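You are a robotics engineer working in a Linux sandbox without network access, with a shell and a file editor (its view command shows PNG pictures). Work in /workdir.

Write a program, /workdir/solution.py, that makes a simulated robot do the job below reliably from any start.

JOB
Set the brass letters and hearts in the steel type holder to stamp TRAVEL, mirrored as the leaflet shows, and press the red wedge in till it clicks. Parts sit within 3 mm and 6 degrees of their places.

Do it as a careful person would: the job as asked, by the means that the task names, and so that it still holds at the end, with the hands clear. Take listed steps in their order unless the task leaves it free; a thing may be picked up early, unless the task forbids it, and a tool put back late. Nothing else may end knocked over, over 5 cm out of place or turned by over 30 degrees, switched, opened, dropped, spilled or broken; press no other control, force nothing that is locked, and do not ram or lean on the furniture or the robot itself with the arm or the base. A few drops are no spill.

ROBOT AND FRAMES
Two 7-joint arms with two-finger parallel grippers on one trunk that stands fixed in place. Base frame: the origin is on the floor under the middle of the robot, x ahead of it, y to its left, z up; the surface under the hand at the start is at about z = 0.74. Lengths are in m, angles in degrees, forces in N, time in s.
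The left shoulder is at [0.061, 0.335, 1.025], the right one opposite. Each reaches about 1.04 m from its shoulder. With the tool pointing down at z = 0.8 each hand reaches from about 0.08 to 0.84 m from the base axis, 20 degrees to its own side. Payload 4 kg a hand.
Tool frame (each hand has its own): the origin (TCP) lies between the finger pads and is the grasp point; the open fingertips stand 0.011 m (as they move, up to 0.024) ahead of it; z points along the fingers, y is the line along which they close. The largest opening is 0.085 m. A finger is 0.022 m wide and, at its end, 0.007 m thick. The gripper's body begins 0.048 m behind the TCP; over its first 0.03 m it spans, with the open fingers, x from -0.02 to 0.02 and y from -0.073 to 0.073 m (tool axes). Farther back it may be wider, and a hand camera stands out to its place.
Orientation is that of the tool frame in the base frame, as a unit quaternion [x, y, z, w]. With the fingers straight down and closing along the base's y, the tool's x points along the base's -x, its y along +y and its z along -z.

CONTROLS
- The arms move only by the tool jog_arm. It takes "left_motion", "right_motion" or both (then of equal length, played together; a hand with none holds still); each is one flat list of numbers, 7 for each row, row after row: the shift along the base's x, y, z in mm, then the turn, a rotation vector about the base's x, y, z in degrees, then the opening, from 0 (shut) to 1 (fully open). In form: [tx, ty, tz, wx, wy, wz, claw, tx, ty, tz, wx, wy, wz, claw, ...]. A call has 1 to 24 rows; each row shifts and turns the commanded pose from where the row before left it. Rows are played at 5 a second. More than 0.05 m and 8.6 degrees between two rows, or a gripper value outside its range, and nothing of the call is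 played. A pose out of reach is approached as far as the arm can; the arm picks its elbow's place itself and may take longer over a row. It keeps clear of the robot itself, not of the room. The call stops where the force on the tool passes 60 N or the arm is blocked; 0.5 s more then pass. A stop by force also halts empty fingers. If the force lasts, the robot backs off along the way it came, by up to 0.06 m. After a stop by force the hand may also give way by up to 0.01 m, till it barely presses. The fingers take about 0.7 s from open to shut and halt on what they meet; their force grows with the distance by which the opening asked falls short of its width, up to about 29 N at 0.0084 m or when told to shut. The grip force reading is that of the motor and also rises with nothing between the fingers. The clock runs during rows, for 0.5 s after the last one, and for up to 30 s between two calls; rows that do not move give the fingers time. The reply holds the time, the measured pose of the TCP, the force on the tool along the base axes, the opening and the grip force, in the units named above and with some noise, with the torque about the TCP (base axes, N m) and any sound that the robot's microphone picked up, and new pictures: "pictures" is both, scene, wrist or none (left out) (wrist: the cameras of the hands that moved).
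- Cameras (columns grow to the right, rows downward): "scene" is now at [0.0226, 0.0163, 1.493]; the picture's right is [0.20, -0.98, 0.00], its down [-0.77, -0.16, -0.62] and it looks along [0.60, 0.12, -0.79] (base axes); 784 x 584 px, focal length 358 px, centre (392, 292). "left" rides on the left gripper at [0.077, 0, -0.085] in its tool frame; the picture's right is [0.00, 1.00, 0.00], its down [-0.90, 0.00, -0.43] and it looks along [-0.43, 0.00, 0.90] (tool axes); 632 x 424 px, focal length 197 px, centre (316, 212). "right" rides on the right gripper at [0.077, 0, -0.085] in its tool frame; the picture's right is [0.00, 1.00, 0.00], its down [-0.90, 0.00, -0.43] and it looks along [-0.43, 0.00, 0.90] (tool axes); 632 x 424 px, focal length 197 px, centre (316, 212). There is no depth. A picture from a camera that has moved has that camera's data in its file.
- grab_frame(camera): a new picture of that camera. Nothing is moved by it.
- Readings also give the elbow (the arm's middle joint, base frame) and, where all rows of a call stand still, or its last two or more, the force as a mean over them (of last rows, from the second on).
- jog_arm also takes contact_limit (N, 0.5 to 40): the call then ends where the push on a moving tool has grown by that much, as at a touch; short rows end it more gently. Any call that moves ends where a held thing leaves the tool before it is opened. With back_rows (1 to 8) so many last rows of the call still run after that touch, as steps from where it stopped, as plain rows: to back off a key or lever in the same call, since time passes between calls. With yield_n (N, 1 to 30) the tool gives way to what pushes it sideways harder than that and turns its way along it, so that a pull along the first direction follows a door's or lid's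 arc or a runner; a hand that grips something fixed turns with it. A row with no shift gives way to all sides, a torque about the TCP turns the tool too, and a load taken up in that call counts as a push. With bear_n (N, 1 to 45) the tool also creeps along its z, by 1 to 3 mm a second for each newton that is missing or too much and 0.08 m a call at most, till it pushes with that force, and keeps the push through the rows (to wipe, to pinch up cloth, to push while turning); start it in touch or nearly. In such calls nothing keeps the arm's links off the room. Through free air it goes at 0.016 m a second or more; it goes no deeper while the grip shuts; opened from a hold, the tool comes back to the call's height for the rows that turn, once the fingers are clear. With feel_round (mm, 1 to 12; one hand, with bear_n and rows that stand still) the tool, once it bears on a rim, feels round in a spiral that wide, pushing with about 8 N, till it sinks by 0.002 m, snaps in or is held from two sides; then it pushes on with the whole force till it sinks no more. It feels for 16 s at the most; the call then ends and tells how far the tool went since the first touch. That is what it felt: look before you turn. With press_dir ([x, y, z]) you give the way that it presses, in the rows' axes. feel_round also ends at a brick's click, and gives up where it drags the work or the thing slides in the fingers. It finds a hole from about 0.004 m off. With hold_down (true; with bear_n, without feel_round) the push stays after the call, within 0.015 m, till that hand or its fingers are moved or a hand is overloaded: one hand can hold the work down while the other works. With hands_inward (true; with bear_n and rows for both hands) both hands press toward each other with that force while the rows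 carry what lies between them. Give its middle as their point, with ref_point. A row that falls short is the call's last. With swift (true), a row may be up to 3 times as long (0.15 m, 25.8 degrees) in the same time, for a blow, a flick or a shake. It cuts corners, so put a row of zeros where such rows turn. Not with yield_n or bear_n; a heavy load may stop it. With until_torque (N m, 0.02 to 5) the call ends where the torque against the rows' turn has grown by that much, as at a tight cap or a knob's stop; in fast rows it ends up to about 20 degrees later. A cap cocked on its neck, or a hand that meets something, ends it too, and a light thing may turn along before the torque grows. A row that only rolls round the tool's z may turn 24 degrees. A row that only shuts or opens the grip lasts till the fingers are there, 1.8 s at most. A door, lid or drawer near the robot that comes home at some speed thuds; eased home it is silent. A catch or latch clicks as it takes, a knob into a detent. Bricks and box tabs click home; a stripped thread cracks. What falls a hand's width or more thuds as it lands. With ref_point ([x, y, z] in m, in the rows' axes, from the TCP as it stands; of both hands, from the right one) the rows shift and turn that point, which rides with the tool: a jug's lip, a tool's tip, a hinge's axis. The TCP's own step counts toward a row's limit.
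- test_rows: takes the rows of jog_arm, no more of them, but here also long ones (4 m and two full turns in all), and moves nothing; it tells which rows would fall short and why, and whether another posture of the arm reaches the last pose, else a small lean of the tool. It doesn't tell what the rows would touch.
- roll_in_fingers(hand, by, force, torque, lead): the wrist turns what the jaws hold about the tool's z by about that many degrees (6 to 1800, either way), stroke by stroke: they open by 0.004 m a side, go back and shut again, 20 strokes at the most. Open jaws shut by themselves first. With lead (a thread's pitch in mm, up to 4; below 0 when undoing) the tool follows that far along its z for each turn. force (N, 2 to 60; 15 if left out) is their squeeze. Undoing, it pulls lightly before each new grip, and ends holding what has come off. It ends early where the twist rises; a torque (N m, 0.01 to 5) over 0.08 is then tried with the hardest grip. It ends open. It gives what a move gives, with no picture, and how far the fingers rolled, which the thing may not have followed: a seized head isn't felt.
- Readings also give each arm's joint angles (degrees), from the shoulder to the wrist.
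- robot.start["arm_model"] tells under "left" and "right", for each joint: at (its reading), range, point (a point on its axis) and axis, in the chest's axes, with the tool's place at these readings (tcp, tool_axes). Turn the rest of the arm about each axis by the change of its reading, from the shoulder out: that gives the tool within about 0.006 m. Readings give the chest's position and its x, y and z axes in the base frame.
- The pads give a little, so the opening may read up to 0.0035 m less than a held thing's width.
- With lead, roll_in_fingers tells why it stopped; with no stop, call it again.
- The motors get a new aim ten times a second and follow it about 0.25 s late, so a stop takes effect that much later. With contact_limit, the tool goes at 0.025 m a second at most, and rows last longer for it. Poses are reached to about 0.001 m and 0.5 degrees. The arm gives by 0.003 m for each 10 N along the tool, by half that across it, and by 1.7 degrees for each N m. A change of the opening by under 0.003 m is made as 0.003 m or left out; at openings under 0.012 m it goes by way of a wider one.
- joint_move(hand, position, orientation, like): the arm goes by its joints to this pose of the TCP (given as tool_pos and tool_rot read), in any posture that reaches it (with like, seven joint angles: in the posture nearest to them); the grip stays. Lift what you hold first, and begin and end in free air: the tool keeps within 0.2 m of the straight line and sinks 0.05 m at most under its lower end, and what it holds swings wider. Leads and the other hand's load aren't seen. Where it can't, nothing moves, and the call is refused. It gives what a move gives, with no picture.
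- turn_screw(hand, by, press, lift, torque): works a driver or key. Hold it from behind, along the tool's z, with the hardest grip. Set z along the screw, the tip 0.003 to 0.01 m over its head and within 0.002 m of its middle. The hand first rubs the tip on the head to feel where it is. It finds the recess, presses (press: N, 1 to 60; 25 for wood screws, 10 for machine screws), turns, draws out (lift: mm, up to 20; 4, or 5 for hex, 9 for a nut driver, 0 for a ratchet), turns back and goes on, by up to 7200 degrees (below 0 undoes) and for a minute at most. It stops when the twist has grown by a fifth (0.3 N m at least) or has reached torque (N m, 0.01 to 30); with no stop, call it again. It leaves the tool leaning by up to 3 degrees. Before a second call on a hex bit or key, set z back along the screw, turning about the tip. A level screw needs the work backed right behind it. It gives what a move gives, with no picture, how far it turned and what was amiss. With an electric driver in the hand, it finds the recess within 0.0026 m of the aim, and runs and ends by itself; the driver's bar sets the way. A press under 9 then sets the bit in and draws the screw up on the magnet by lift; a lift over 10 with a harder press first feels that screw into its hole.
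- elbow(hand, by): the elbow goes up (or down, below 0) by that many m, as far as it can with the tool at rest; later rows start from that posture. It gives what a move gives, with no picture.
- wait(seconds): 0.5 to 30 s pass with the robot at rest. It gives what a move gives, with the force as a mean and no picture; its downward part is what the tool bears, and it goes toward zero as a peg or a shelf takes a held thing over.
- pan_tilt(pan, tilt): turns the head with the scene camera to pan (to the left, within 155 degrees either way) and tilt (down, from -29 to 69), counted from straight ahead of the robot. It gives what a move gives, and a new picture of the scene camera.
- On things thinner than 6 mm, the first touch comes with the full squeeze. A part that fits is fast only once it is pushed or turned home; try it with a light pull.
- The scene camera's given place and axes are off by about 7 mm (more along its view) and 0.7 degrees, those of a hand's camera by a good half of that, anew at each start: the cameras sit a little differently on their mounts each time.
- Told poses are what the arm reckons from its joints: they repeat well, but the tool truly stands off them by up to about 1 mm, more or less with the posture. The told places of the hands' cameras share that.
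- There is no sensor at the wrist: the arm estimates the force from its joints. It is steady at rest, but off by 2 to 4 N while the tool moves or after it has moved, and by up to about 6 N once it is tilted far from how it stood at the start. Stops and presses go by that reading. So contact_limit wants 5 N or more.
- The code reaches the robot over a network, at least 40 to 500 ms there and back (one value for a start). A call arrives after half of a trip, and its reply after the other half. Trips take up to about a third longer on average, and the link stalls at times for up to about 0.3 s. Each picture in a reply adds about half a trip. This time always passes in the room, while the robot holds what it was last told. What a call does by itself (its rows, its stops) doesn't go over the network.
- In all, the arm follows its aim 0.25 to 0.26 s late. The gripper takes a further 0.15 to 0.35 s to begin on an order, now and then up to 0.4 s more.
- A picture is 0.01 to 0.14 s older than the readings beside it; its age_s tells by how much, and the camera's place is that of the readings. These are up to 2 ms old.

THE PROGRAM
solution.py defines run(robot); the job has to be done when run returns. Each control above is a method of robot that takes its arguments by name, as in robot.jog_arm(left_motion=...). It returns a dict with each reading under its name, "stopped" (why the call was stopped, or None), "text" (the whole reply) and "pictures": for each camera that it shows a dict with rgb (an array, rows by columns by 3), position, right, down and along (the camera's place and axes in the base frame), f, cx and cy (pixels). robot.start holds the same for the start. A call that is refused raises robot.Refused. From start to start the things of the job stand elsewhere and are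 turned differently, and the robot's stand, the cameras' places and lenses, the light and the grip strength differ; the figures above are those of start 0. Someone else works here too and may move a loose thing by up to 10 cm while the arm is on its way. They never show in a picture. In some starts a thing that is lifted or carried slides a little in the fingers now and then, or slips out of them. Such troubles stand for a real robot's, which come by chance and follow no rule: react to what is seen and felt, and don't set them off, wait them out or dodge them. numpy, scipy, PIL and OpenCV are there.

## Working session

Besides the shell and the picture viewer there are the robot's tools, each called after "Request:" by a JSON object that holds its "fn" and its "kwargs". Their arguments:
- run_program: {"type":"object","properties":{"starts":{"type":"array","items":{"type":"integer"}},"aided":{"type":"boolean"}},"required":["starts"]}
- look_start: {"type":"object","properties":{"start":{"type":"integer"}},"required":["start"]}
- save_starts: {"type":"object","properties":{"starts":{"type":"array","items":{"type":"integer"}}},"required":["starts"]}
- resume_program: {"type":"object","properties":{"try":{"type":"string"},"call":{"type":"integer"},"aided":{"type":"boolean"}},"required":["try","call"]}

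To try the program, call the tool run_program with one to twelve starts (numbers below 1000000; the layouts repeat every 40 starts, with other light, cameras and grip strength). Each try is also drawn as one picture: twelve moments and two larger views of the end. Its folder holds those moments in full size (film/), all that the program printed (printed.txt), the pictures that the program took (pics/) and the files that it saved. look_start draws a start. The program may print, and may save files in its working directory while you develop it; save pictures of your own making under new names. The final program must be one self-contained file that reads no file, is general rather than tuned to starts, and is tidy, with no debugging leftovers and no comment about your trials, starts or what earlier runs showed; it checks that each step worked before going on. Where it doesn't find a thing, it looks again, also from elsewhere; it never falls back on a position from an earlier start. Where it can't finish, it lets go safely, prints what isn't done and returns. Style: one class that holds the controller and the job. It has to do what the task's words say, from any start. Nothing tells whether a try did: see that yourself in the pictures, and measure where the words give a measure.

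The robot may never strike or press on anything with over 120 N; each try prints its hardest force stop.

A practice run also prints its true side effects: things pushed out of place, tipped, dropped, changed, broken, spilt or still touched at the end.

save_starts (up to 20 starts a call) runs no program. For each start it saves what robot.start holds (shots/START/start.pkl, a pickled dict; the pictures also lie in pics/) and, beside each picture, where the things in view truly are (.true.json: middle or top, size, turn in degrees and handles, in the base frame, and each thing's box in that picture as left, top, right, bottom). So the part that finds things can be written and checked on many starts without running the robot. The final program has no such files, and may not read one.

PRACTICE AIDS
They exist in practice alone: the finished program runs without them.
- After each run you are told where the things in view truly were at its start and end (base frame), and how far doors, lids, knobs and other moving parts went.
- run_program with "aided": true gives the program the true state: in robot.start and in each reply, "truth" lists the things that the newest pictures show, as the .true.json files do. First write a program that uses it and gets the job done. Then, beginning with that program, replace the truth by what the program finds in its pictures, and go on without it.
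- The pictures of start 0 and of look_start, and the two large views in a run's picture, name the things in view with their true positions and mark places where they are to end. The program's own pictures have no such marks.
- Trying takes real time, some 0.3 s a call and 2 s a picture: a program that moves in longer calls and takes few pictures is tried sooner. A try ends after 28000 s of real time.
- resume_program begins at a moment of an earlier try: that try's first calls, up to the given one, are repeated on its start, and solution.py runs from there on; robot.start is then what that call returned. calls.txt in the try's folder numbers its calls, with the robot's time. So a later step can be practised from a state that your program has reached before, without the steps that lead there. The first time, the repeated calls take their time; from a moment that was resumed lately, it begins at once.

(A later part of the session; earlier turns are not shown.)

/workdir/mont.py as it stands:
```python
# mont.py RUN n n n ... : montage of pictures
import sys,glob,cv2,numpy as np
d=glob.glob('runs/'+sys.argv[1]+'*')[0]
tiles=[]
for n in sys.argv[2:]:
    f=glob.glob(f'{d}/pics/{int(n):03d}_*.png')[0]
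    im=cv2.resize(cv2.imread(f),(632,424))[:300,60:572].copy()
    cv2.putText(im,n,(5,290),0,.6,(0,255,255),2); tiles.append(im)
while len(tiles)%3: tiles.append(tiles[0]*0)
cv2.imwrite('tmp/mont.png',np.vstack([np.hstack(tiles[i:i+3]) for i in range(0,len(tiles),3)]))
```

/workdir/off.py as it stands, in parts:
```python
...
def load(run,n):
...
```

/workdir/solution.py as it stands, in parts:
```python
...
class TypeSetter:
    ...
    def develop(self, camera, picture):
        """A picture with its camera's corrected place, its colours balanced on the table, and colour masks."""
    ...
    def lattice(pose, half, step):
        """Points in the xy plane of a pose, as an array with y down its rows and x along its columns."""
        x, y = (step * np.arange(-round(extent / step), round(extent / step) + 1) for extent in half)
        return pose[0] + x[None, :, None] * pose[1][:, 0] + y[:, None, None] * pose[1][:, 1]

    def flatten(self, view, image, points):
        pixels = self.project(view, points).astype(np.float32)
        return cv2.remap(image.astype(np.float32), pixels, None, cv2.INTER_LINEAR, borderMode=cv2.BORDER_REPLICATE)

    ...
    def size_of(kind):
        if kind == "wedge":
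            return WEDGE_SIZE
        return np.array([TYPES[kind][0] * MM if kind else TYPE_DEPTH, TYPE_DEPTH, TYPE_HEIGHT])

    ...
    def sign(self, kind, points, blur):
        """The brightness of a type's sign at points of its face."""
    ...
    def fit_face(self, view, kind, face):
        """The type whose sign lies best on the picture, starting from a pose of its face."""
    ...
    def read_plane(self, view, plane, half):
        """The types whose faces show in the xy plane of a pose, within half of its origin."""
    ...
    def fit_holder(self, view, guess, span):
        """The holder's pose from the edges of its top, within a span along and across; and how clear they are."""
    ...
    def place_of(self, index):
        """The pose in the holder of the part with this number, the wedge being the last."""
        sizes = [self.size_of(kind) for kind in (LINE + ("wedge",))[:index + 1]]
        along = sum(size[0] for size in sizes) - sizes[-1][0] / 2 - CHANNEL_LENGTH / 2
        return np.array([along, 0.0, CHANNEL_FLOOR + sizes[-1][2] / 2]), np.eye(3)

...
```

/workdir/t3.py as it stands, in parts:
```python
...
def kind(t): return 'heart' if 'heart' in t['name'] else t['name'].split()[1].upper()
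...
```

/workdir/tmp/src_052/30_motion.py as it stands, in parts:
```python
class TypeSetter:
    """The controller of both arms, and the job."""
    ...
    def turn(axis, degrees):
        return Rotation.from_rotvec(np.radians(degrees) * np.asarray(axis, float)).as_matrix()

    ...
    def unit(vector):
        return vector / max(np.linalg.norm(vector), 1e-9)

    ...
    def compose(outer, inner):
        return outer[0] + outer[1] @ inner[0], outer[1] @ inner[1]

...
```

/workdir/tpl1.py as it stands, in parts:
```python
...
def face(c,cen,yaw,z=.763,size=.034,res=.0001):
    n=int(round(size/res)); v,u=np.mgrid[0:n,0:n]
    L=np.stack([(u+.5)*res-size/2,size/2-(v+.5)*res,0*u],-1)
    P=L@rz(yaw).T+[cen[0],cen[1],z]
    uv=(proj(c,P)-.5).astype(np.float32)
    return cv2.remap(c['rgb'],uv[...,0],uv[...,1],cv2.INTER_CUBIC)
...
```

```bash
cd /workdir && cat src/40_vision.py
```

```text
    # ---------------------------------------------------------------- pictures

    def develop(self, camera, picture):
        """A picture with its camera's corrected place, its colours balanced on the table, and colour masks."""
        rgb = picture["rgb"].astype(np.float32)
        view = SimpleNamespace(camera=camera, focal=picture["f"], centre=np.array([picture["cx"], picture["cy"]]) - 0.5,
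                               told=(np.array(picture["position"]),
                                     np.array([picture[name] for name in ("right", "down", "along")]).T),
                               rows=len(rgb) if camera == "scene" else FREE_ROWS)
        self.place_camera(view, self.mount[camera])
        sample = rgb[:view.rows:4, ::4].reshape(-1, 3) + 1
        sample = sample[sample.sum(1) > np.median(sample.sum(1))]
        view.rgb = rgb / np.median(sample / sample.mean(1, keepdims=True), axis=0).astype(np.float32)
        red, green, blue = cv2.split(cv2.GaussianBlur(view.rgb, (0, 0), 0.6))
        view.gold = red + green - 1.2 * blue
        view.shade = np.log(red + green + blue + 30)
        rosy, yellow = (red - green) / (red + green + 20), (green - blue) / (green + blue + 15)
        view.redness = rosy - 0.7 * np.maximum(yellow, 0)
        view.brassiness = yellow - 0.6 * np.maximum(rosy - 0.15, 0)
        return view

    def place_camera(self, view, mount):
        position, axes = view.told
        view.position, view.axes = position + axes @ mount[:3] * MM, axes @ self.rotation(mount[3:])

    @staticmethod
    def project(view, points):
        local = (points - view.position) @ view.axes
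        return view.centre + view.focal * local[..., :2] / np.maximum(local[..., 2:], 1e-3)

    @staticmethod
    def cast(view, pixels, height):
        """The points at a height that show at these pixels."""
        flat = (np.asarray(pixels, float) - view.centre) / view.focal
        rays = np.concatenate([flat, np.ones_like(flat[..., :1])], -1) @ view.axes.T
        return view.position + rays * (height - view.position[2]) / np.minimum(rays[..., 2:], -0.05)

    def in_sight(self, view, points, margin=2):
        pixels = self.project(view, points)
        return np.all((pixels > margin) & (pixels < np.array([view.rgb.shape[1], view.rows]) - 1 - margin), -1)

    @staticmethod
    def lattice(pose, half, step):
        """Points in the xy plane of a pose, as an array with y down its rows and x along its columns."""
        x, y = (step * np.arange(-round(extent / step), round(extent / step) + 1) for extent in half)
        return pose[0] + x[None, :, None] * pose[1][:, 0] + y[:, None, None] * pose[1][:, 1]

    def flatten(self, view, image, points):
        pixels = self.project(view, points).astype(np.float32)
        return cv2.remap(image.astype(np.float32), pixels, None, cv2.INTER_LINEAR, borderMode=cv2.BORDER_REPLICATE)

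    def paint(self, view, mask, box, value=1):
        centre, axes, size = box
        corners = self.project(view, centre + (CORNERS * size) @ axes.T)
        cv2.fillConvexPoly(mask, cv2.convexHull(np.round(corners).astype(np.int32)), value)

    def covered(self, view):
        """The mask of what the known parts fill in a picture."""
        mask = np.zeros(view.shade.shape, np.uint8)
        margin = (10 if view.camera == "scene" else 2) * MM
        for part in self.parts:
            if part.axes is not None and self.in_sight(view, part.centre, -40):
                self.paint(view, mask, (part.centre, part.axes, part.size + margin))
        return mask

    def blobs(self, view, mask, height=None):
        """The patches of a mask, large enough for a part, that no known part explains; each with its place."""
        found = []
        kernel = np.ones((3, 3), np.uint8)
        mask = cv2.morphologyEx(mask.astype(np.uint8), cv2.MORPH_CLOSE, kernel) & ~self.covered(view)
        mask = cv2.morphologyEx(mask[:view.rows], cv2.MORPH_OPEN, kernel)
        for outline in cv2.findContours(mask, cv2.RETR_EXTERNAL, cv2.CHAIN_APPROX_SIMPLE)[0]:
            hull = cv2.convexHull(outline)[:, 0]
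            centre = self.cast(view, (hull.min(0) + hull.max(0)) / 2, height or self.table + TYPE_HEIGHT / 2)
            ray = centre - view.position
            scale = (ray @ view.axes[:, 2]) ** 3 / np.linalg.norm(ray) / view.focal ** 2
            size = np.sqrt(max(scale, 0) * (cv2.contourArea(hull) + cv2.arcLength(hull, True) / 2))
            if size > 11 * MM:
                whole = hull.min() > 0 and np.all(hull.max(0) < np.array(mask.shape[::-1]) - 1)
                found.append(SimpleNamespace(hull=hull, centre=centre, size=size, whole=whole))
        return found

    # ---------------------------------------------------------------- reading the types

    @staticmethod
    def size_of(kind):
        if kind == "wedge":
            return WEDGE_SIZE
        return np.array([TYPES[kind][0] * MM if kind else TYPE_DEPTH, TYPE_DEPTH, TYPE_HEIGHT])

    def new_part(self, kind, centre, axes=None, match=0.0):
        """A part that was seen. Without axes it is only a lead, and without a kind some thing of brass.

        Its match is above 0 if its sign was read. A part that is askew is known only by the upright box round it.
        """
        return SimpleNamespace(kind=kind, centre=centre, axes=axes, size=self.size_of(kind), match=match,
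                               askew=False, placed=False)

    def sign(self, kind, points, blur):
        """The brightness of a type's sign at points of its face."""
        if kind not in self.signs:
            outlines = [np.array([pair.split(",") for pair in text.split()], np.int32) + 150
                        for text in TYPES[kind][1].split("/")]
            self.signs[kind] = cv2.resize(cv2.fillPoly(np.zeros((300, 300), np.float32), outlines, 1.0),
                                          (100, 100), interpolation=cv2.INTER_AREA)
        image = cv2.GaussianBlur(self.signs[kind], (0, 0), blur / (0.3 * MM))
        return ndimage.map_coordinates(image, (points[:, 1::-1].T / (0.1 * MM) + 149) / 3, order=1)

    def make_stencils(self):
        """Every sign at every turn, on a disc of points a millimetre apart, ready for correlation."""
        square = self.lattice((np.zeros(3), np.eye(3)), (12 * MM, 12 * MM), MM)
        disc = np.linalg.norm(square, axis=-1) < 12.3 * MM
        turns = np.arange(0, 360, 7.5)
        turned = np.array([square[disc] @ self.turn(UP, angle) for angle in turns])
        windows = np.all(np.abs(turned[..., :2]) < (7.2 * MM, 9.8 * MM), -1).astype(np.float32)
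        signs = np.array([self.sign(kind, turned.reshape(-1, 3), 0.8 * MM).reshape(windows.shape) for kind in TYPES])
        signs = (signs - (signs * windows).sum(-1, keepdims=True) / windows.sum(-1, keepdims=True)) * windows
        signs /= np.linalg.norm(signs, axis=-1, keepdims=True)
        return SimpleNamespace(disc=disc, turns=turns, windows=windows, signs=signs.reshape(-1, disc.sum()))

    def refine(self, pose, frame, misfit, **options):
        """Shifts and turns a pose in the xy plane of a frame to where its misfit is least."""
        def moved(change):
            return pose[0] + frame[:, :2] @ change[:2] * MM, self.turn(frame[:, 2], change[2]) @ pose[1]

        fit = least_squares(lambda change: np.append(misfit(*moved(change)), change / (300, 300, 1000)), np.zeros(3),
                            ftol=1e-4, max_nfev=25, **options)
        return *moved(fit.x), fit.cost

    def fit_face(self, view, kind, face):
        """The type whose sign lies best on the picture, starting from a pose of its face."""
        points = self.lattice((np.zeros(3), np.eye(3)), self.size_of(kind)[:2] / 2 - 1.1 * MM, 0.5 * MM).reshape(-1, 3)
        wanted = self.sign(kind, points, 0.85 * ((face[0] - view.position) @ view.axes[:, 2]) / view.focal)
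        wanted = self.unit(wanted - wanted.mean())

        def misfit(centre, axes):
            seen = ndimage.map_coordinates(view.gold, self.project(view, centre + points @ axes.T).T[::-1], float, 1)
            return self.unit(seen - seen.mean()) - wanted

        centre, axes, cost = self.refine(face, face[1], misfit)
        shade = self.flatten(view, view.shade, (centre + points @ axes.T)[None])[0]
        contrast = shade[wanted > 0.6 * wanted.max()].mean() - shade[wanted < 0.6 * wanted.min()].mean()
        return self.new_part(kind, centre - axes[:, 2] * TYPE_HEIGHT / 2, axes, (1 - cost) * (contrast > 0.38))

    def read_plane(self, view, plane, half):
        """The types whose faces show in the xy plane of a pose, within half of its origin."""
        stencils = self.stencils
        points = self.lattice(plane, np.asarray(half) + 12 * MM, MM)
        gold = cv2.GaussianBlur(self.flatten(view, view.gold, points), (0, 0), 0.5)
        inside = ndimage.minimum_filter(self.in_sight(view, points), 15)[12:-12, 12:-12]
        spots = points[12:-12, 12:-12][inside]
        patches = np.lib.stride_tricks.sliding_window_view(gold, stencils.disc.shape)[inside][:, stencils.disc]
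        patches = patches - patches.mean(1, keepdims=True)
        count = stencils.windows.sum(1)
        spread = patches ** 2 @ stencils.windows.T - (patches @ stencils.windows.T) ** 2 / count
        scores = (patches @ stencils.signs.T).reshape(len(spots), len(TYPES), len(stencils.turns))
        scores /= np.sqrt(np.maximum(spread, 0) + 100 * count)[:, None]
        found = []
        best = scores.max(2)
        while best.size and best.max() > 0.7:
            distances = np.linalg.norm(spots - spots[best.max(1).argmax()], axis=1)
            near = distances < 6 * MM
            fits = []
            for index in np.argsort(-best[near].max(0))[:3]:
                spot = np.where(near, best[:, index], -1).argmax()
                axes = plane[1] @ self.turn(UP, stencils.turns[scores[spot, index].argmax()])
                fits.append(self.fit_face(view, list(TYPES)[index], (spots[spot], axes)))
            part, rival = sorted(fits, key=lambda fit: -fit.match)[:2]
            rim = part.centre + (CORNERS[1::2] * part.size) @ part.axes.T
            if part.match > 0.88 and 1 - rival.match > 1.5 * (1 - part.match) and self.in_sight(view, rim).all():
                found.append(part)
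                near = distances < 12 * MM
            best[near] = 0
        return found

    def readable(self, view, point):
        ray = point - view.position
        return np.linalg.norm(ray) < 0.28 and self.unit(ray)[2] < -0.58 and self.in_sight(view, point)

    def read_types(self, view, leads=()):
        """The types that stand upright on the table in a hand's picture: at brass patches, and at the leads."""
        areas = []
        for blob in self.blobs(view, view.brassiness > BRASS):
            outline = self.cast(view, blob.hull, self.table + TYPE_HEIGHT)
            if blob.size < 0.08:
                areas.append(((outline.min(0) + outline.max(0)) / 2, np.ptp(outline, axis=0)[:2] / 2 + 10 * MM))
        areas += [(self.over(lead, TYPE_HEIGHT), (14 * MM, 14 * MM)) for lead in leads]
        found = []
        for middle, half in areas:
            known = half[0] < 15 * MM and any(np.linalg.norm((part.centre - middle)[:2]) < 14 * MM for part in found)
            if self.readable(view, middle) and not known:
                found += self.read_plane(view, (middle, np.eye(3)), half)
        found.sort(key=lambda part: -part.match)
        return [part for index, part in enumerate(found)
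                if all(np.linalg.norm(part.centre - better.centre) > 14 * MM for better in found[:index])]

    def marking(self, view, side, size):
        """How strongly the middle of a type's side is patterned both ways: a sign is, a nick or an edge isn't."""
        shade = self.flatten(view, view.shade, self.lattice(side, size / 2 - 3.5 * MM, MM))
        return np.linalg.svd(np.reshape(np.gradient(shade), (2, -1)), compute_uv=False)[1]

    def face_type(self, box, outlines):
        """The type in a box's place, with its face on the side that is most marked."""
        size, sides = self.size_of(box.kind), []
        for order, sign in itertools.product(([0, 1, 2], [1, 2, 0], [2, 0, 1]), (1, -1)):
            axes = box.axes[:, order] * (1, sign, sign)
            side = (box.centre + axes[:, 2] * size[order[2]] / 2, axes)
            marks = [self.marking(outline.view, side, size[order[:2]]) for outline in outlines
                     if axes[:, 2] @ self.unit(outline.view.position - side[0]) > 0.3]
            sides.append((np.mean(marks or FACE_MARKING), axes))
        axes = max(sides, key=lambda side: side[0])[1]
        fits = [self.fit_outline(outlines, box.kind, (box.centre, axes @ self.turn(UP, angle))) for angle in (0, 90)]
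        return max(fits, key=lambda fit: fit.match)

    # ---------------------------------------------------------------- outlines

    def shape_of(self, kind):
        """The corners of a part in its own axes."""
        corners = CORNERS * self.size_of(kind)
        if kind != "wedge":
            return corners
        top, foot = corners[1::2], corners[::2]
        return np.vstack([top, foot + WEDGE_TAPER * UP, foot * (WEDGE_TIP / WEDGE_SIZE[0], 1, 1)])

    def outline(self, view, kind, near):
        """How far the unexplained red or brass patch nearest to a point reaches each way, and what may hide it."""
        colour, level = (view.redness, RED) if kind == "wedge" else (view.brassiness, BRASS)
        blobs = [blob for blob in self.blobs(view, colour > level, near[2]) if blob.whole and blob.size < 45 * MM]
        blob = min(blobs, key=lambda blob: np.linalg.norm(blob.centre - near), default=None)
        if blob is None or np.linalg.norm(blob.centre - near) > 26 * MM:
            return None
        covered = self.covered(view)
        own = cv2.dilate(cv2.fillConvexPoly(np.zeros_like(covered), blob.hull, 1), None) & ~covered
        low, high = np.maximum(blob.hull.min(0) - 3, 0), blob.hull.max(0) + 4
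        patch = cv2.resize((colour * own)[low[1]:high[1], low[0]:high[0]], None, fx=4, fy=4)
        hull = (cv2.convexHull(cv2.findNonZero((patch > level).astype(np.uint8)))[:, 0] - 1.5) / 4 + low
        rim = np.zeros_like(covered)
        for box in self.holder_boxes():
            self.paint(view, rim, (box[0] + UP * box[2][2] / 2, box[1], box[2] * (1, 1, 0)))
        mouth = np.append(CHANNEL_MOUTH - 3 * MM, 0)
        self.paint(view, rim, (self.holder[0] + UP * HOLDER_SIZE[2], self.holder[1], mouth), 0)
        return SimpleNamespace(view=view, reach=(hull @ RAYS.T).max(0), hides=np.array([covered, covered | rim]))

    def fit_outline(self, outlines, kind, pose):
        """The part that best fills its outlines. Its match is minus the misfit in pixels."""
        shape = self.shape_of(kind) * (1 - 1.1 * MM / self.size_of(kind))  # blur rounds the corners off

        def misfit(centre, axes):
            corners = centre + shape @ axes.T
            low = (corners[:, 2] < self.table + HOLDER_SIZE[2] - 2 * MM).astype(int)
            errors = []
            for outline in outlines:
                pixels = self.project(outline.view, corners)
                columns, rows = np.clip(pixels + 0.5, 0, np.array(outline.hides.shape[:0:-1]) - 1).astype(int).T
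                reach = pixels @ RAYS.T
                shown = outline.hides[low, rows, columns][reach.argmax(0)] == 0
                excess = reach.max(0) - outline.reach
                excess -= np.clip(excess @ shown / max(shown.sum(), 1), -1.0, 0.3)
                errors.append(np.where(shown | (excess < 0), excess, 0.1 * excess))
            return np.concatenate(errors)

        centre, axes, cost = self.refine(pose, np.eye(3), misfit, loss="soft_l1")
        part = self.new_part(kind, centre, axes, -np.sqrt(2 * cost / len(RAYS) / len(outlines)))
        part.misfits = np.abs(misfit(centre, axes)).reshape(len(outlines), -1).mean(1)
        return part

    def fit_lying(self, outlines, kind, centre):
        """Of all the ways that a part can lie flat on the table, the one that fits its outlines best."""
        rests = [np.eye(3), self.turn((0, 1, 0), 90), self.turn((1, 0, 0), 90)]
        rests += [self.turn((1, 0, 0), 180)] if kind == "wedge" else []
        fits = []
        for rest in rests:
            start = self.over(centre, -(self.shape_of(kind) @ rest[2]).min())
            turns = range(0, 360 if kind == "wedge" and abs(rest[2, 2]) < 0.5 else 180, 45)
            fits += [self.fit_outline(outlines, kind, (start, self.turn(UP, angle) @ rest)) for angle in turns]
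        return max(fits, key=lambda fit: fit.match)

    def fit_part(self, outlines, kind, centre):
        """The part flat on the table that the outlines show, leaving out those that glare has spoilt; or None."""
        if len(outlines) < 3:
            return None
        part = self.fit_lying(outlines, kind, centre)
        sound = list(itertools.compress(outlines, part.misfits < max(1.0, 2.2 * np.median(part.misfits))))
        if len(sound) < len(outlines):
            part = self.fit_lying(sound, kind, centre)
        if len(sound) < 3 or part.match < -1.5:
            return None
        return part if kind == "wedge" else self.face_type(part, sound)

    def carve(self, views, kind, centre):
        """For a part that lies askew: the upright box round the space that the views agree it fills; or None."""
        step = 1.5 * MM
        square = self.lattice((self.over(centre), np.eye(3)), (33 * MM, 33 * MM), step)
        points = np.concatenate([square + height * UP for height in np.arange(step, 60 * MM, step)])
        ayes = noes = 0
        for view in views:
            colour = cv2.morphologyEx(self.colour_of(view, kind).astype(np.uint8), cv2.MORPH_CLOSE, np.ones((9, 9)))
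            coloured, covered = (self.flatten(view, mask, points) > 0.5 for mask in (colour, self.covered(view)))
            ayes += self.in_sight(view, points) & coloured & ~covered
            noes += self.in_sight(view, points) & ~coloured
        taken = np.min([self.beyond(points, box) for box in self.boxes(only_known=True)], 0) < step
        labels, _ = ndimage.label(((ayes >= 3 + noes) & (noes < 2) & ~taken).reshape(-1, *square.shape[:2]))
        filled = points.reshape(-1, 3)[labels.ravel() == 1 + np.bincount(labels.ravel(), minlength=2)[1:].argmax()]
        if not 0.15 < len(filled) * step ** 3 / np.prod(self.size_of(kind)) < 3:
            return None
        boxes = []
        for angle in range(0, 90, 5):
            axes = self.turn(UP, angle) @ self.holder[1]
            low, high = np.percentile(filled @ axes, (1, 99), axis=0)
            boxes.append((np.prod(high - low + step) * (0.9 if angle == 0 else 1), axes, low, high))
        _, axes, low, high = min(boxes, key=lambda box: box[0])
        part = self.new_part(kind, axes @ (low + high) / 2, axes)
        part.size, part.askew = high - low + step, True
        return part

    @staticmethod
    def colour_of(view, kind):
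        return view.redness > RED if kind == "wedge" else view.brassiness > BRASS

    # ---------------------------------------------------------------- the holder

    def fit_holder(self, view, guess, span):
        """The holder's pose from the edges of its top, within a span along and across; and how clear they are."""
        step = 0.5 * MM
        rim = self.over(guess[0], HOLDER_SIZE[2])
        points = self.lattice((rim, guess[1]), HOLDER_SIZE[:2] / 2 + span + 12 * MM, step)
        shade = self.flatten(view, view.shade, points)
        coloured = self.flatten(view, (view.brassiness > BRASS) | (view.redness > RED), points) > 0
        usable = ndimage.minimum_filter(self.in_sight(view, points) & ~coloured, 7)
        maps = []
        for across in (0, 1):
            slope = np.abs(ndimage.gaussian_filter(shade, (5, 0.6) if across == 0 else (0.6, 5), (across, 1 - across)))
            maps.append(np.sqrt(np.minimum(slope, 0.12) + 0.002) * usable)
            maps[-1] -= usable * maps[-1].sum() / max(usable.sum(), 1)
        halves = (HOLDER_SIZE[:2] / 2, CHANNEL_MOUTH / 2)
        sides = [(at, side * y, 0) for x, y in halves for side in (-1, 1) for at in np.arange(4 * MM - x, x, 4 * MM)]
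        ends = [(side * x, at, 0) for x, y in halves for side in (-1, 1) for at in np.arange(2 * MM - y, y, 2 * MM)]
        middle = (np.array(shade.shape) - 1) / 2

        def read(images, shifts, angle, order=1):
            total = 0
            for image, edge in zip(images, (ends, sides)):
                places = middle + ((edge @ self.turn(UP, angle).T)[:, :2] + shifts[:, None])[..., ::-1] / step
                total = total + ndimage.map_coordinates(image, np.moveaxis(places, -1, 0), float, order).sum(1)
            return total

        shifts = self.lattice((np.zeros(3), np.eye(3)), span, MM).reshape(-1, 3)[:, :2]
        angles = np.arange(-round(span[1] / (3 * MM)), round(span[1] / (3 * MM)) + 1)
        scores = np.array([read(maps, shifts, angle, 0) for angle in angles])
        turn, shift = np.unravel_index(scores.argmax(), scores.shape)
        start = np.array([*shifts[shift] / MM, angles[turn]])
        best = minimize(lambda change: -read(maps, change[None, :2] * MM, change[2])[0], start, method="Nelder-Mead",
                        options={"initial_simplex": start + np.vstack([np.zeros(3), 0.5 * np.eye(3)]),
                                 "xatol": 0.02, "fatol": 0.01})
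        seen = read([usable.astype(float)] * 2, best.x[None, :2] * MM, best.x[2])[0]
        origin = self.over(rim) + guess[1][:, :2] @ best.x[:2] * MM
        return (origin, self.turn(UP, best.x[2]) @ guess[1]), -best.fun / max(seen, 70)

    # ---------------------------------------------------------------- the scene

    def mark_bare(self, view):
        """Marks the smooth stretches ahead in the scene picture: the bare top of the job's table, and of all tables."""
        slope = sum(ndimage.gaussian_gradient_magnitude(image, 1.0)
                    for image in (view.shade, 2 * view.redness, 2 * view.brassiness))
        regions, count = ndimage.label(ndimage.binary_opening(slope < 0.045))
        hits = []
        for middle, half in ((0.6, (0.2, 0.25)), (0.42, (0.1, 0.7))):
            ahead = self.lattice((np.array([middle, 0.0, self.table]), np.eye(3)), half, 0.01)
            columns, rows = self.project(view, ahead[self.in_sight(view, ahead)]).astype(int).T
            hits.append(np.bincount(regions[rows, columns], minlength=count + 2)[1:])
        view.bare = ndimage.binary_dilation(regions == 1 + hits[0].argmax(), iterations=2)
        view.extent = cv2.convexHull(cv2.findNonZero(view.bare.astype(np.uint8)))
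        tables = np.isin(regions, 1 + np.flatnonzero(hits[1] > 100))
        view.clear = view.bare | ndimage.binary_dilation(tables, iterations=2)

    def on_table(self, point):
        """Whether a point lies within the bounds of the bare top of the job's own table."""
        pixel = self.project(self.scene, self.over(point))
        return cv2.pointPolygonTest(self.scene.extent, pixel.tolist(), True) > -4

    def spot_parts(self, view):
        """Leads to the small brass and red things that a picture shows on the table."""
        level = 0.6 * BRASS if view.camera == "scene" else BRASS
        return [self.new_part(kind, blob.centre)
                for kind, mask in ((None, view.brassiness > level), ("wedge", view.redness > RED))
                for blob in self.blobs(view, mask) if blob.size < 55 * MM and self.on_table(blob.centre)]

    def spot_holders(self, leads):
        """Poses at which the scene picture shows a dark bar with a brown handle among parts, the likeliest first."""
        view, step = self.scene, 4 * MM
        points = self.lattice((np.array([0.6, 0.0, self.table + 0.7 * HOLDER_SIZE[2]]), np.eye(3)), (0.35, 0.5), step)
        shade, redness, bare = (self.flatten(view, image, points) for image in (view.shade, view.redness, view.bare))
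        company = 1 + sum(np.linalg.norm(points - lead.centre, axis=-1) < 0.3 for lead in leads)
        square = self.lattice((np.zeros(3), np.eye(3)), (0.18, 0.18), step)
        candidates = []
        for angle in range(0, 360, 5):
            local = square @ self.turn(UP, angle)
            beyond = np.max(np.abs(local[..., :2]) - HOLDER_SIZE[:2] / 2, -1)
            handle = np.all(np.abs(local[..., :2] + (HOLDER_SIZE[0] / 2 + 45 * MM, 0)) < (28 * MM, 7 * MM), -1)
            body, around, apart = (np.float32(ring / ring.sum()) for ring in (
                (-12 * MM < beyond) & (beyond < 0), (4 * MM < beyond) & (beyond < 16 * MM),
                (14 * MM < beyond) & (beyond < 40 * MM)))
            darkness = np.maximum(cv2.filter2D(shade, -1, around - body), 0)
            brown = cv2.filter2D(np.clip(redness, 0, 0.15), -1, np.float32(handle / handle.sum()) - body)
            score = darkness * np.maximum(brown + 0.02, 0) * cv2.filter2D(bare, -1, apart) ** 2 * company
            place = points[np.unravel_index(score.argmax(), score.shape)]
            candidates.append((score.max(), self.over(place), self.turn(UP, angle)))
        poses = []
        for _, place, axes in sorted(candidates, key=lambda candidate: -candidate[0]):
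            if all(np.linalg.norm(place - other[0]) > 0.05 for other in poses):
                poses.append((place, axes))
        return poses[:2]

    def bound_heights(self):
        """For each square centimetre of the table, how tall a thing the scene picture leaves room for there."""
        clear = cv2.morphologyEx(self.scene.clear.astype(np.uint8), cv2.MORPH_CLOSE, np.ones((5, 5), np.uint8))
        blocked = np.array([self.flatten(self.scene, clear, self.ground() + height * UP) < 0.5
                            for height in np.arange(0, 0.3, 0.01)])
        before_table = np.cumprod(blocked[0], 1) * (self.ground()[..., 0] < 0.42)
        self.bounds = 0.01 * np.cumprod(blocked, 0).sum(0) * (1 - before_table)
        self.map_heights()

    def ground(self):
        return self.lattice((np.array([MAP_HALF[0], 0.0, self.table]), np.eye(3)), MAP_HALF, 0.01)

    def map_heights(self):
        """Takes the places of the holder and the known parts out of the bounds, and widens what is left."""
        for boxes, margin in ((self.boxes(only_known=True), 18 * MM), (self.holder_boxes(), 50 * MM)):
            for box in boxes:
                self.bounds[self.beyond(self.ground(), box) < margin] = 0
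        self.heights = ndimage.gaussian_filter(ndimage.maximum_filter(ndimage.grey_opening(self.bounds, 2), 3), 0.8)

    def height_at(self, points, heights=None):
        cells = np.array([points[..., 1] + MAP_HALF[1], points[..., 0]]) / 0.01
        return ndimage.map_coordinates(self.heights if heights is None else heights, cells, order=1)
```

```bash
cd /workdir && sed -n 1,50p src/30_motion.py && cat > t30.py <<'E'
# t30.py RUN hx hy n n n : read the channel in a clean run's pictures
import sys,glob,json,cv2,numpy as np,pickle
import solution as S
from types import SimpleNamespace as NS
def pic(d,n):
    f=glob.glob(f'{d}/pics/{int(n):03d}_*.png')[0]
    j=json.load(open(f[:-3]+'json')); j['rgb']=cv2.imread(f)[...,::-1].copy()
    return f.split('_')[-1][:-4],j
def make():
    st=pickle.load(open(sorted(glob.glob('shots/*/start.pkl'))[0],'rb'))
    return S.TypeSetter(NS(start=st,Refused=Exception))
if __name__=='__main__':
    d=glob.glob('runs/'+sys.argv[1]+'*')[0]
    T=make()
    guess=(np.array([float(sys.argv[2]),float(sys.argv[3]),.74]),T.turn(S.UP,-90))
    for n in sys.argv[4:]:
        cam,p=pic(d,n); v=T.develop(cam,p)
        pose,cl=T.fit_holder(v,guess,(0.1,.02))
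        plane=(pose[0]+S.UP*.031,pose[1])
        F=T.read_plane(v,plane,(.078,.004))
        F.sort(key=lambda p:-p.centre[1])
        print(n,np.round(pose[0],4),round(cl,3),' '.join('%s%.2f'%(p.kind[0],p.match) for p in F))
        out=[]
        for i,k in enumerate(S.LINE):
            c,a=T.compose(pose,T.place_of(i)); face=(c+S.UP*.0115,a)
            pts=T.lattice((np.zeros(3),np.eye(3)),T.size_of(k)[:2]/2-.0011,.0005).reshape(-1,3)
            q=T.fit_face(v,k,face); c2=q.centre+S.UP*.0115
            w=T.sign(k,pts,0.85*((face[0]-v.position)@v.axes[:,2])/v.focal); w=T.unit(w-w.mean())
            sh=T.flatten(v,v.shade,(c2+pts@q.axes.T)[None])[0]
            out.append('%s %.2f c%.2f'%(k[0],q.match,sh[w>.6*w.max()].mean()-sh[w<.6*w.min()].mean()))
        print('    ',' | '.join(out))
E
python t30.py 053_start456 0.56 0.018 307 342 344 346 348 350 433 435 437 439 502 505 970 972 985 987
```

```text
class TypeSetter:
    """The controller of both arms, and the job."""

    def __init__(self, robot):
        self.robot = robot
        self.state = robot.start
        self.arms = self.read_arms()
        self.aim = {hand: self.pose(hand) for hand in HANDS}
        self.gap = dict.fromkeys(HANDS, FULL_GAP)
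        self.parked = set()
        self.unreached = []
        self.pressing = False
        self.clicked = False
        self.mount = {camera: np.zeros(6) for camera in HANDS + ("scene",)}
        self.calibrated = set()
        self.signs = {}
        self.stencils = self.make_stencils()
        self.table = TABLE
        self.scene = self.bounds = self.heights = self.holder = self.held = None
        self.parts = []
        self.last_seen = {}
        self.unsearched = []
        self.examined = []
        self.count = self.setbacks = self.detours = 0

    # ---------------------------------------------------------------- geometry

    @staticmethod
    def turn(axis, degrees):
        return Rotation.from_rotvec(np.radians(degrees) * np.asarray(axis, float)).as_matrix()

    @staticmethod
    def rotation(vector):
        return Rotation.from_rotvec(vector, degrees=True).as_matrix()

    @staticmethod
    def rotation_vector(matrix):
        return Rotation.from_matrix(matrix).as_rotvec(degrees=True)

    @staticmethod
    def unit(vector):
        return vector / max(np.linalg.norm(vector), 1e-9)

    @staticmethod
    def wrap(degrees):
        return (degrees + 180.0) % 360.0 - 180.0

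    @staticmethod
307 [ 0.5642 -0.0253  0.74  ] 0.186 h0.96 L0.88 E0.96 V0.98 A0.98 R0.98 T0.98
     h 0.96 c0.91 | L 0.88 c0.98 | E 0.96 c1.09 | V 0.98 c1.04 | A 0.98 c0.99 | R 0.98 c0.97 | T 0.98 c0.89 | h 0.00 c0.25
342 [ 0.5639 -0.0257  0.74  ] 0.17 h0.96 E0.96 V0.98 A0.98 R0.98 T0.98 h0.99
     h 0.96 c0.92 | L 0.87 c0.93 | E 0.96 c1.09 | V 0.98 c1.04 | A 0.98 c0.98 | R 0.98 c0.96 | T 0.98 c0.91 | h 0.99 c0.84
344 [ 0.5649 -0.0272  0.74  ] 0.179 h0.99 L0.99 E0.98 V0.98 A0.97 R0.98 T0.98 h0.99
     h 0.99 c0.98 | L 0.99 c0.96 | E 0.98 c0.97 | V 0.98 c0.85 | A 0.97 c0.85 | R 0.98 c0.87 | T 0.98 c0.83 | h 0.99 c0.83
346 [ 0.5639 -0.0263  0.74  ] 0.174 h0.99 L0.98 E0.98 V0.99 A0.97 R0.98 T0.97 h0.98
     h 0.99 c1.04 | L 0.98 c0.99 | E 0.98 c1.02 | V 0.99 c0.91 | A 0.97 c0.90 | R 0.98 c0.89 | T 0.97 c0.85 | h 0.98 c0.83
348 [ 0.5622 -0.0302  0.74  ] 0.163 h0.93
     h 0.62 c0.55 | L 0.45 c0.46 | E 0.00 c0.10 | V 0.00 c0.15 | A 0.00 c0.26 | R 0.00 c0.34 | T 0.00 c0.20 | h 0.93 c0.91
350 [ 0.5648 -0.0231  0.74  ] 0.179 
     h 0.00 c0.01 | L 0.00 c-0.02 | E 0.00 c0.07 | V 0.00 c-0.10 | A 0.00 c0.20 | R 0.00 c0.00 | T 0.00 c0.02 | h 0.00 c0.17
433 [ 0.5648 -0.0253  0.74  ] 0.169 h0.96 E0.96 V0.98 A0.98 R0.98 T0.98 h0.98
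     h 0.96 c0.86 | L 0.87 c0.96 | E 0.96 c1.08 | V 0.98 c1.03 | A 0.98 c0.99 | R 0.98 c0.96 | T 0.98 c0.91 | h 0.98 c0.86
435 [ 0.5648 -0.0238  0.74  ] 0.189 h0.99 L0.99 E0.98 V0.98 A0.97 R0.98 T0.97 h0.99
     h 0.99 c0.98 | L 0.99 c0.96 | E 0.98 c0.95 | V 0.98 c0.85 | A 0.97 c0.85 | R 0.98 c0.86 | T 0.97 c0.82 | h 0.99 c0.86
437 [ 0.5647 -0.0257  0.74  ] 0.169 h0.99 L0.98 E0.98 V0.99 A0.97 R0.98 T0.97 h0.98
     h 0.99 c1.04 | L 0.98 c1.02 | E 0.98 c1.00 | V 0.99 c0.91 | A 0.97 c0.89 | R 0.98 c0.89 | T 0.97 c0.85 | h 0.98 c0.85
439 [ 0.5647 -0.0255  0.74  ] 0.16 h0.99 L0.98 E0.98 V0.98 A0.98 R0.98 T0.98 h0.99
     h 0.99 c1.04 | L 0.98 c1.00 | E 0.98 c1.00 | V 0.98 c0.90 | A 0.98 c0.91 | R 0.98 c0.92 | T 0.98 c0.78 | h 0.99 c0.83
502 [ 0.5647 -0.0253  0.74  ] 0.164 h0.96 E0.96 V0.98 A0.98 R0.98 T0.97 h0.99
     h 0.96 c0.87 | L 0.86 c0.93 | E 0.96 c1.08 | V 0.98 c1.04 | A 0.98 c0.99 | R 0.98 c0.93 | T 0.97 c0.89 | h 0.99 c0.86
505 [ 0.5652 -0.0238  0.74  ] 0.192 h0.99 L0.99 E0.97 V0.98 A0.98 R0.97 T0.97 h0.98
     h 0.99 c0.98 | L 0.99 c0.96 | E 0.97 c0.94 | V 0.98 c0.85 | A 0.98 c0.85 | R 0.97 c0.87 | T 0.97 c0.84 | h 0.98 c0.86
970 [ 0.5693 -0.0209  0.74  ] 0.167 h0.97 V0.98 A0.98 R0.98 T0.98 h0.99
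     h 0.97 c0.86 | L 0.84 c0.95 | E 0.94 c1.09 | V 0.97 c1.05 | A 0.98 c0.99 | R 0.98 c0.98 | T 0.98 c0.90 | h 0.99 c0.86
972 [ 0.5695 -0.0223  0.74  ] 0.176 h0.97 L0.89 E0.93 V0.95 A0.98 R0.98 T0.98 h0.99
     h 0.97 c0.83 | L 0.89 c0.80 | E 0.93 c0.98 | V 0.95 c1.14 | A 0.98 c0.97 | R 0.98 c0.97 | T 0.98 c0.91 | h 0.99 c0.88
985 [ 0.5695 -0.021   0.74  ] 0.165 h0.97 V0.98 A0.98 R0.99 T0.98 h0.98
     h 0.97 c0.86 | L 0.83 c0.92 | E 0.94 c1.06 | V 0.98 c1.06 | A 0.98 c0.99 | R 0.98 c0.97 | T 0.98 c0.90 | h 0.98 c0.86
987 [ 0.5693 -0.0221  0.74  ] 0.173 h0.97 L0.89 E0.93 V0.95 A0.98 R0.98 T0.97 h0.99
     h 0.97 c0.85 | L 0.89 c0.80 | E 0.93 c0.99 | V 0.95 c1.09 | A 0.98 c0.95 | R 0.98 c0.95 | T 0.97 c0.88 | h 0.99 c0.87
```

```bash
cd /workdir; ls runs/053_start427/pics | grep png | sed 's/_right.png/r/; s/_left.png/l/' | tr '\n' ' '; python - <<'E'
import cv2,glob,numpy as np
d='/workdir/runs/053_start427'
fs=sorted(glob.glob(d+'/pics/*.png'))[20:]
tiles=[]
for f in fs[:120]:
    im=cv2.resize(cv2.imread(f),(632,424))[:280,100:540]
    im=cv2.resize(im,(176,112),interpolation=cv2.INTER_AREA)
    cv2.putText(im,f.split('/')[-1][:5],(2,108),0,.4,(0,255,255),1); tiles.append(im)
while len(tiles)%10: tiles.append(tiles[0]*0)
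cv2.imwrite('/workdir/tmp/mont.png',np.vstack([np.hstack(tiles[i:i+10]) for i in range(0,len(tiles),10)]))
E
```

```text
000l 000r 000_scene.png 005_scene.png 050l 054l 060l 067l 075l 122l 131l 148l 229l 269l 309l 313r 315r 317r 319r 323r 326r 440l 449l 461l 463l 481l 484l 496l 508l 510l 517l 526l 528l 538l 549l 551l 557l 569l 571l 583l 594l 597l 612l 615l 625l 637l 639l 651l 662l 664l 667l 669l 671l 674l 676l 692l 694l 696l 698l 702l 704l 717l 726l 735l 
```

View /workdir/tmp/mont.png

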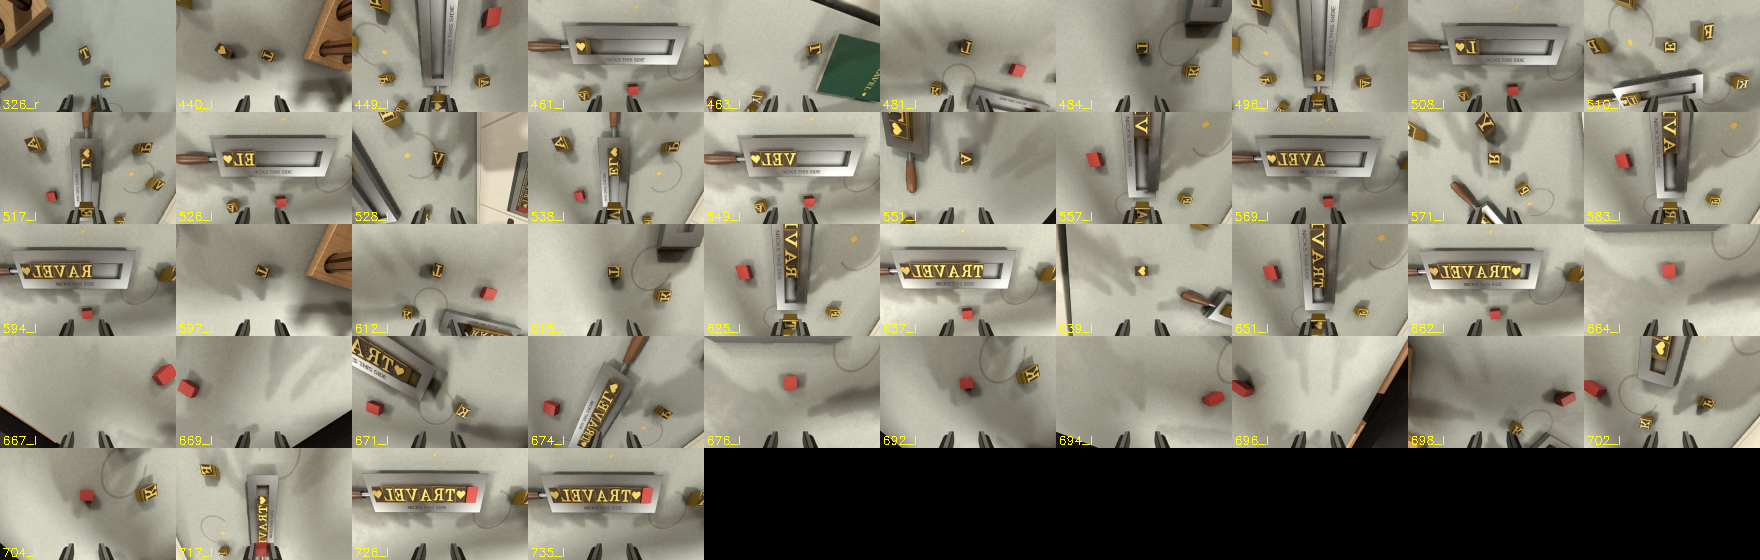

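```bash
cd /workdir && awk '$1<400' runs/053_start427/calls.txt | awk '{printf "%s:%s:%s ", $1,int($2),substr($4,1,4)}' | sed 's/:jog_//g' | cut -c1-5000; echo; sed -n 50,196p src/30_motion.py
```

```text
1:2 2:6:elbo 3:9 4:9:grab 5:15 6:16:elbo 7:17 8:18 9:19:elbo 10:19 11:20 12:21:elbo 13:22 14:27 15:30:elbo 16:35 17:36:elbo 18:37 19:38 20:39:elbo 21:40 22:41 23:42:elbo 24:43 25:46 26:50:elbo 27:54 28:56:elbo 29:56 30:57 31:58:elbo 32:59 33:60 34:61:elbo 35:62 36:66 37:69:elbo 38:72 39:72:grab 40:76 41:81 42:81:grab 43:86 44:89:elbo 45:96 46:96:grab 47:102 48:106:elbo 49:112 50:113 51:113:grab 52:119 53:120 54:123:elbo 55:129 56:131 57:132:grab 58:137 59:140 60:143:elbo 61:149 62:150:elbo 63:151 64:152 65:153:elbo 66:154 67:155 68:156:elbo 69:157 70:162 71:166:elbo 72:172 73:173:elbo 74:174 75:175 76:176:elbo 77:177 78:178 79:179:elbo 80:180 81:187 82:190:elbo 83:196 84:198:elbo 85:198 86:199 87:200:elbo 88:201 89:202 90:203:elbo 91:204 92:210 93:214:elbo 94:220 95:221:elbo 96:221:grab 97:223 98:224:elbo 99:225 100:231 101:234:elbo 102:238 103:238:grab 104:243 105:246:elbo 106:250 107:252:elbo 108:253 109:253 110:255:elbo 111:255 112:256 113:257:elbo 114:258 115:263 116:266:elbo 117:271 118:271:grab 119:276 120:281 121:282:elbo 122:283 123:284 124:285:elbo 125:286 126:287 127:289:elbo 128:289 129:294 130:298:elbo 131:303 132:304:elbo 133:305 134:306 135:307:elbo 136:308 137:309 138:310:elbo 139:311 140:315 141:319:elbo 142:323 143:324:elbo 144:325 145:326 146:327:elbo 147:328 148:329 149:330:elbo 150:331 151:336 152:339:elbo 153:346 154:347:elbo 155:348 156:349 157:350:elbo 158:351 159:352 160:353:elbo 161:354 162:360 163:362 164:365:elbo 165:371 166:373:elbo 167:374 168:375 169:376:elbo 170:377 171:377 172:378:elbo 173:379 174:386 175:387 176:391:elbo 177:397 178:399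 179:400:elbo 180:401 181:402 182:403:elbo 183:404 184:405 185:406:elbo 186:407 187:413 188:416 189:420:elbo 190:424 191:425:grab 192:434 193:437:elbo 194:443 195:444:elbo 196:445 197:446 198:447:elbo 199:448 200:449 201:450:elbo 202:451 203:455 204:458:elbo 205:463 206:465:elbo 207:465 208:466 209:467:elbo 210:468 211:469 212:471:elbo 213:472 214:476 215:479:elbo 216:484 217:485:elbo 218:486 219:487 220:488:elbo 221:489 222:490 223:491:elbo 224:492 225:496 226:500:elbo 227:503 228:504:grab 229:508 230:513 231:515:elbo 232:515 233:516 234:517:elbo 235:518 236:519 237:520:elbo 238:521 239:526 240:529:elbo 241:535 242:536:elbo 243:537 244:538 245:539:elbo 246:540 247:541 248:542:elbo 249:543 250:547 251:551:elbo 252:556 253:557:elbo 254:558 255:559 256:560:elbo 257:561 258:562 259:563:elbo 260:564 261:568 262:572:elbo 263:578 264:580 265:581:grab 266:584 267:587:elbo 268:592 269:592:grab 270:598 271:599:grab 272:602 273:603:grab 274:605 275:605:grab 276:611 277:613 278:613:grab 279:620 280:624 281:624:grab 282:630 283:632 284:637 285:638:elbo 286:639 287:640 288:641:elbo 289:642 290:643 291:644:elbo 292:645 293:650 294:653:elbo 295:659 296:660:elbo 297:661 298:662 299:663:elbo 300:664 301:665 302:666:elbo 303:667 304:671 305:675:elbo 306:681 307:682:elbo 308:683 309:684 310:685:elbo 311:686 312:687 313:688:elbo 314:689 315:694 316:698:elbo 317:703 318:704:elbo 319:705 320:706 321:707:elbo 322:708 323:709 324:710:elbo 325:711 326:716 327:720:elbo 328:725 329:726:elbo 330:727 331:728 332:729:elbo 333:730 334:731 335:732:elbo 336:733 337:737 338:740:elbo 339:746 340:747:elbo 341:748 342:748 343:749:elbo 344:750 345:751 346:752:elbo 347:753 348:759 349:762:elbo 350:768 351:769:elbo 352:770 353:771 354:772:elbo 355:773 356:774 357:775:elbo 358:776 359:777 360:778:elbo 361:779 362:780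 363:781:elbo 364:782 365:783 366:784:elbo 367:785 368:786:elbo 369:787 370:788:elbo 371:789 372:790 373:791:elbo 374:792 375:793 376:794:elbo 377:795 378:796 379:797:elbo 380:798 381:799 382:800:elbo 383:801 384:802 385:803:elbo 386:804 387:805:elbo 388:813:join 389:816 390:816:grab 391:819 392:820 393:821 394:822 395:824 396:826 397:828 398:831 399:832:grab 

    @staticmethod
    def heading(vector):
        return np.degrees(np.arctan2(vector[1], vector[0]))

    def tool_axes(self, yaw, lean=(0.0, 0.0, 0.0)):
        """The tool pointing down, turned by yaw about the vertical and then leaned by a level rotation vector."""
        return self.rotation(lean) @ self.turn(UP, yaw) @ POINTING_DOWN

    def yaw_and_lean(self, axes):
        lean = self.unit(np.cross(-UP, axes[:, 2])) * np.degrees(np.arccos(np.clip(-axes[2, 2], -1, 1)))
        return self.heading(-self.rotation(-lean) @ axes[:, 0]), lean

    @staticmethod
    def compose(outer, inner):
        return outer[0] + outer[1] @ inner[0], outer[1] @ inner[1]

    @staticmethod
    def relative(frame, pose):
        return (pose[0] - frame[0]) @ frame[1], frame[1].T @ pose[1]

    @staticmethod
    def angle_between(axes, others):
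        return np.degrees(np.arccos(np.clip((np.sum(axes * others) - 1) / 2, -1, 1)))

    @staticmethod
    def apart(point, other):
        """The distance between two points as seen from above."""
        return np.hypot(*(point - other)[:2])

    def over(self, point, height=0.0):
        """The place at a height over the table that is plumb with a point."""
        return np.array([*point[:2], self.table + height])

    def raised(self, pose, height):
        """A pose, lifted to a height over the table if it is lower."""
        return self.over(pose[0], max(height, pose[0][2] - self.table)), pose[1]

    # ---------------------------------------------------------------- arms

    def read_arms(self):
        """Shoulder, link lengths and the sense of the last joint of each arm."""
        arms = {}
        for hand in HANDS:
            model = self.state["arm_model"][hand]
            shoulder, elbow, wrist = (np.array(model["point"][joint]) for joint in (1, 3, 5))
            arms[hand] = SimpleNamespace(
                shoulder=self.state["chest position"] + shoulder @ np.array(self.state["chest axes"]),
                upper=np.linalg.norm(elbow - shoulder), fore=np.linalg.norm(wrist - elbow),
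                hand=np.linalg.norm(model["tcp"] - wrist),
                sense=np.sign(np.dot(model["axis"][6], model["tool_axes"][2])))
        return arms

    def pose(self, hand):
        return np.array(self.state[f"{hand}_tool_pos"]), Rotation.from_quat(self.state[f"{hand}_tool_rot"]).as_matrix()

    def force(self, hand):
        return np.array(self.state.get(f"{hand}_mean force", self.state[f"{hand}_contact_force"]))

    def forearm(self, hand, position, axes):
        """With the elbow up: the share of the arm's length in use, and the forearm's direction in the tool's axes."""
        arm = self.arms[hand]
        line = position - arm.hand * axes[:, 2] - arm.shoulder
        length = np.linalg.norm(line)
        line = line / length
        along = np.clip((length ** 2 + arm.fore ** 2 - arm.upper ** 2) / (2 * length * arm.fore), -1, 1)
        forearm = along * line - np.sqrt(1 - along ** 2) * self.unit(UP - line[2] * line)
        return length / (arm.upper + arm.fore), forearm @ axes

    def present_forearm(self, hand):
        position, axes = self.pose(hand)
        return self.unit((position - self.state[f"{hand}_elbow"]) @ axes - self.arms[hand].hand * UP)

    def wrist_roll(self, hand, pose):
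        """The reading that the last joint would have at a pose with the elbow up, by the shorter way round."""
        turn = self.heading(self.present_forearm(hand)) - self.heading(self.forearm(hand, *pose)[1])
        return self.state[f"{hand}_joint angles"][6] + self.wrap(self.arms[hand].sense * turn)

    def lift_elbow(self, hand):
        """Brings an elbow up that has swung far aside, where it might meet the other arm. Tells whether it had."""
        swung = np.linalg.norm(self.present_forearm(hand) - self.forearm(hand, *self.pose(hand))[1]) > 0.55
        if swung:
            with contextlib.suppress(self.robot.Refused):
                self.state = self.robot.elbow(hand=hand, by=0.3)
                self.aim[hand] = self.pose(hand)
        return swung

    def strain(self, hand, pose):
        """How awkward a pose is for the arm: 0 when easy, infinite when out of reach."""
        stretch, forearm = self.forearm(hand, *pose)
        bend = np.degrees(np.arccos(forearm[2]))
        if not (0.38 < stretch < 0.984 and 18 < bend < 110 and np.hypot(*pose[0][:2]) > 0.3):
            return np.inf
        failures = sum(other == hand and self.apart(position, pose[0]) < 0.05 and self.angle_between(axes, pose[1]) < 12
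                       for other, (position, axes) in self.unreached)
        roll = abs(self.wrap(self.wrist_roll(hand, pose)))
        return (max(0, stretch - 0.94) / 0.03) ** 2 + max(0, roll - 140) / 10 + 20 * failures

    def line(self, start, goal, step=45 * MM, winding=0):
        """Poses a row apart from start to goal, with so many full turns of the wrist added."""
        (yaw, lean), (goal_yaw, goal_lean) = self.yaw_and_lean(start[1]), self.yaw_and_lean(goal[1])
        spin = self.wrap(goal_yaw - yaw) + 360 * winding
        for rows in itertools.count(int(max(np.linalg.norm(goal[0] - start[0]) / step, abs(spin) / 8.3)) + 1):
            poses = [(start[0] + share * (goal[0] - start[0]),
                      self.tool_axes(yaw + share * spin, lean + share * (goal_lean - lean)))
                     for share in np.linspace(0, 1, rows + 1)]
            if all(self.angle_between(before[1], after[1]) < 8.4 for before, after in zip(poses, poses[1:])):
                return poses[1:]

    def play(self, hand, poses, gap=None, rest=0, **options):
        """Runs the hand through the poses and rests so many rows. Tells whether it arrived."""
        if gap is not None:
            self.gap[hand] = gap
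        poses = list(poses) or [self.aim[hand]]
        poses += poses[-1:] * rest
        while poses:
            batch, poses = poses[:24], poses[24:]
            rows = []
            for position, axes in batch:
                rows += [*(position - self.aim[hand][0]) / MM, *self.rotation_vector(axes @ self.aim[hand][1].T),
                         min(1.0, self.gap[hand] / FULL_GAP)]
                self.aim[hand] = (position, axes)
            self.state = self.robot.jog_arm(**{f"{hand}_motion": [float(value) for value in rows]}, **options)
            heard = self.state["text"].partition("heard")[2]
            self.clicked |= self.count == len(LINE) and ("snap" in heard or "click" in heard)
            position, axes = self.pose(hand)
            miss, twist = position - self.aim[hand][0], self.rotation_vector(axes @ self.aim[hand][1].T)
            astray = np.linalg.norm(miss) > 4 * MM or np.linalg.norm(twist) > 2
            if self.state["stopped"] or astray and not self.pressing:
                self.aim[hand] = (position, axes)
                return False
        if not self.pressing and (np.linalg.norm(miss) < 1.5 * MM or "contact_limit" not in options):
            self.aim[hand] = (self.aim[hand][0] + 0.4 * miss, self.rotation(0.3 * twist) @ self.aim[hand][1])
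        return True

    def move(self, hand, pose, step=45 * MM, **options):
        return self.play(hand, self.line(self.aim[hand], pose, step), **options)

    def shift(self, hand, by, step=15 * MM, **options):
        position, axes = self.aim[hand]
        return self.move(hand, (position + by, axes), step, **options)

    def turning_line(self, hand, start, goal, roll, step):
        """The line whose winding keeps the last joint, which starts at roll, inside its range."""
        sense, poses = self.arms[hand].sense, self.line(start, goal, step)
        headings = [self.heading(self.forearm(hand, *pose)[1]) for pose in [start] + poses]
        excess = round((roll - sense * self.wrap(np.diff(headings)).sum()) / 360)
        return self.line(start, goal, step, excess * sense) if excess else poses
```

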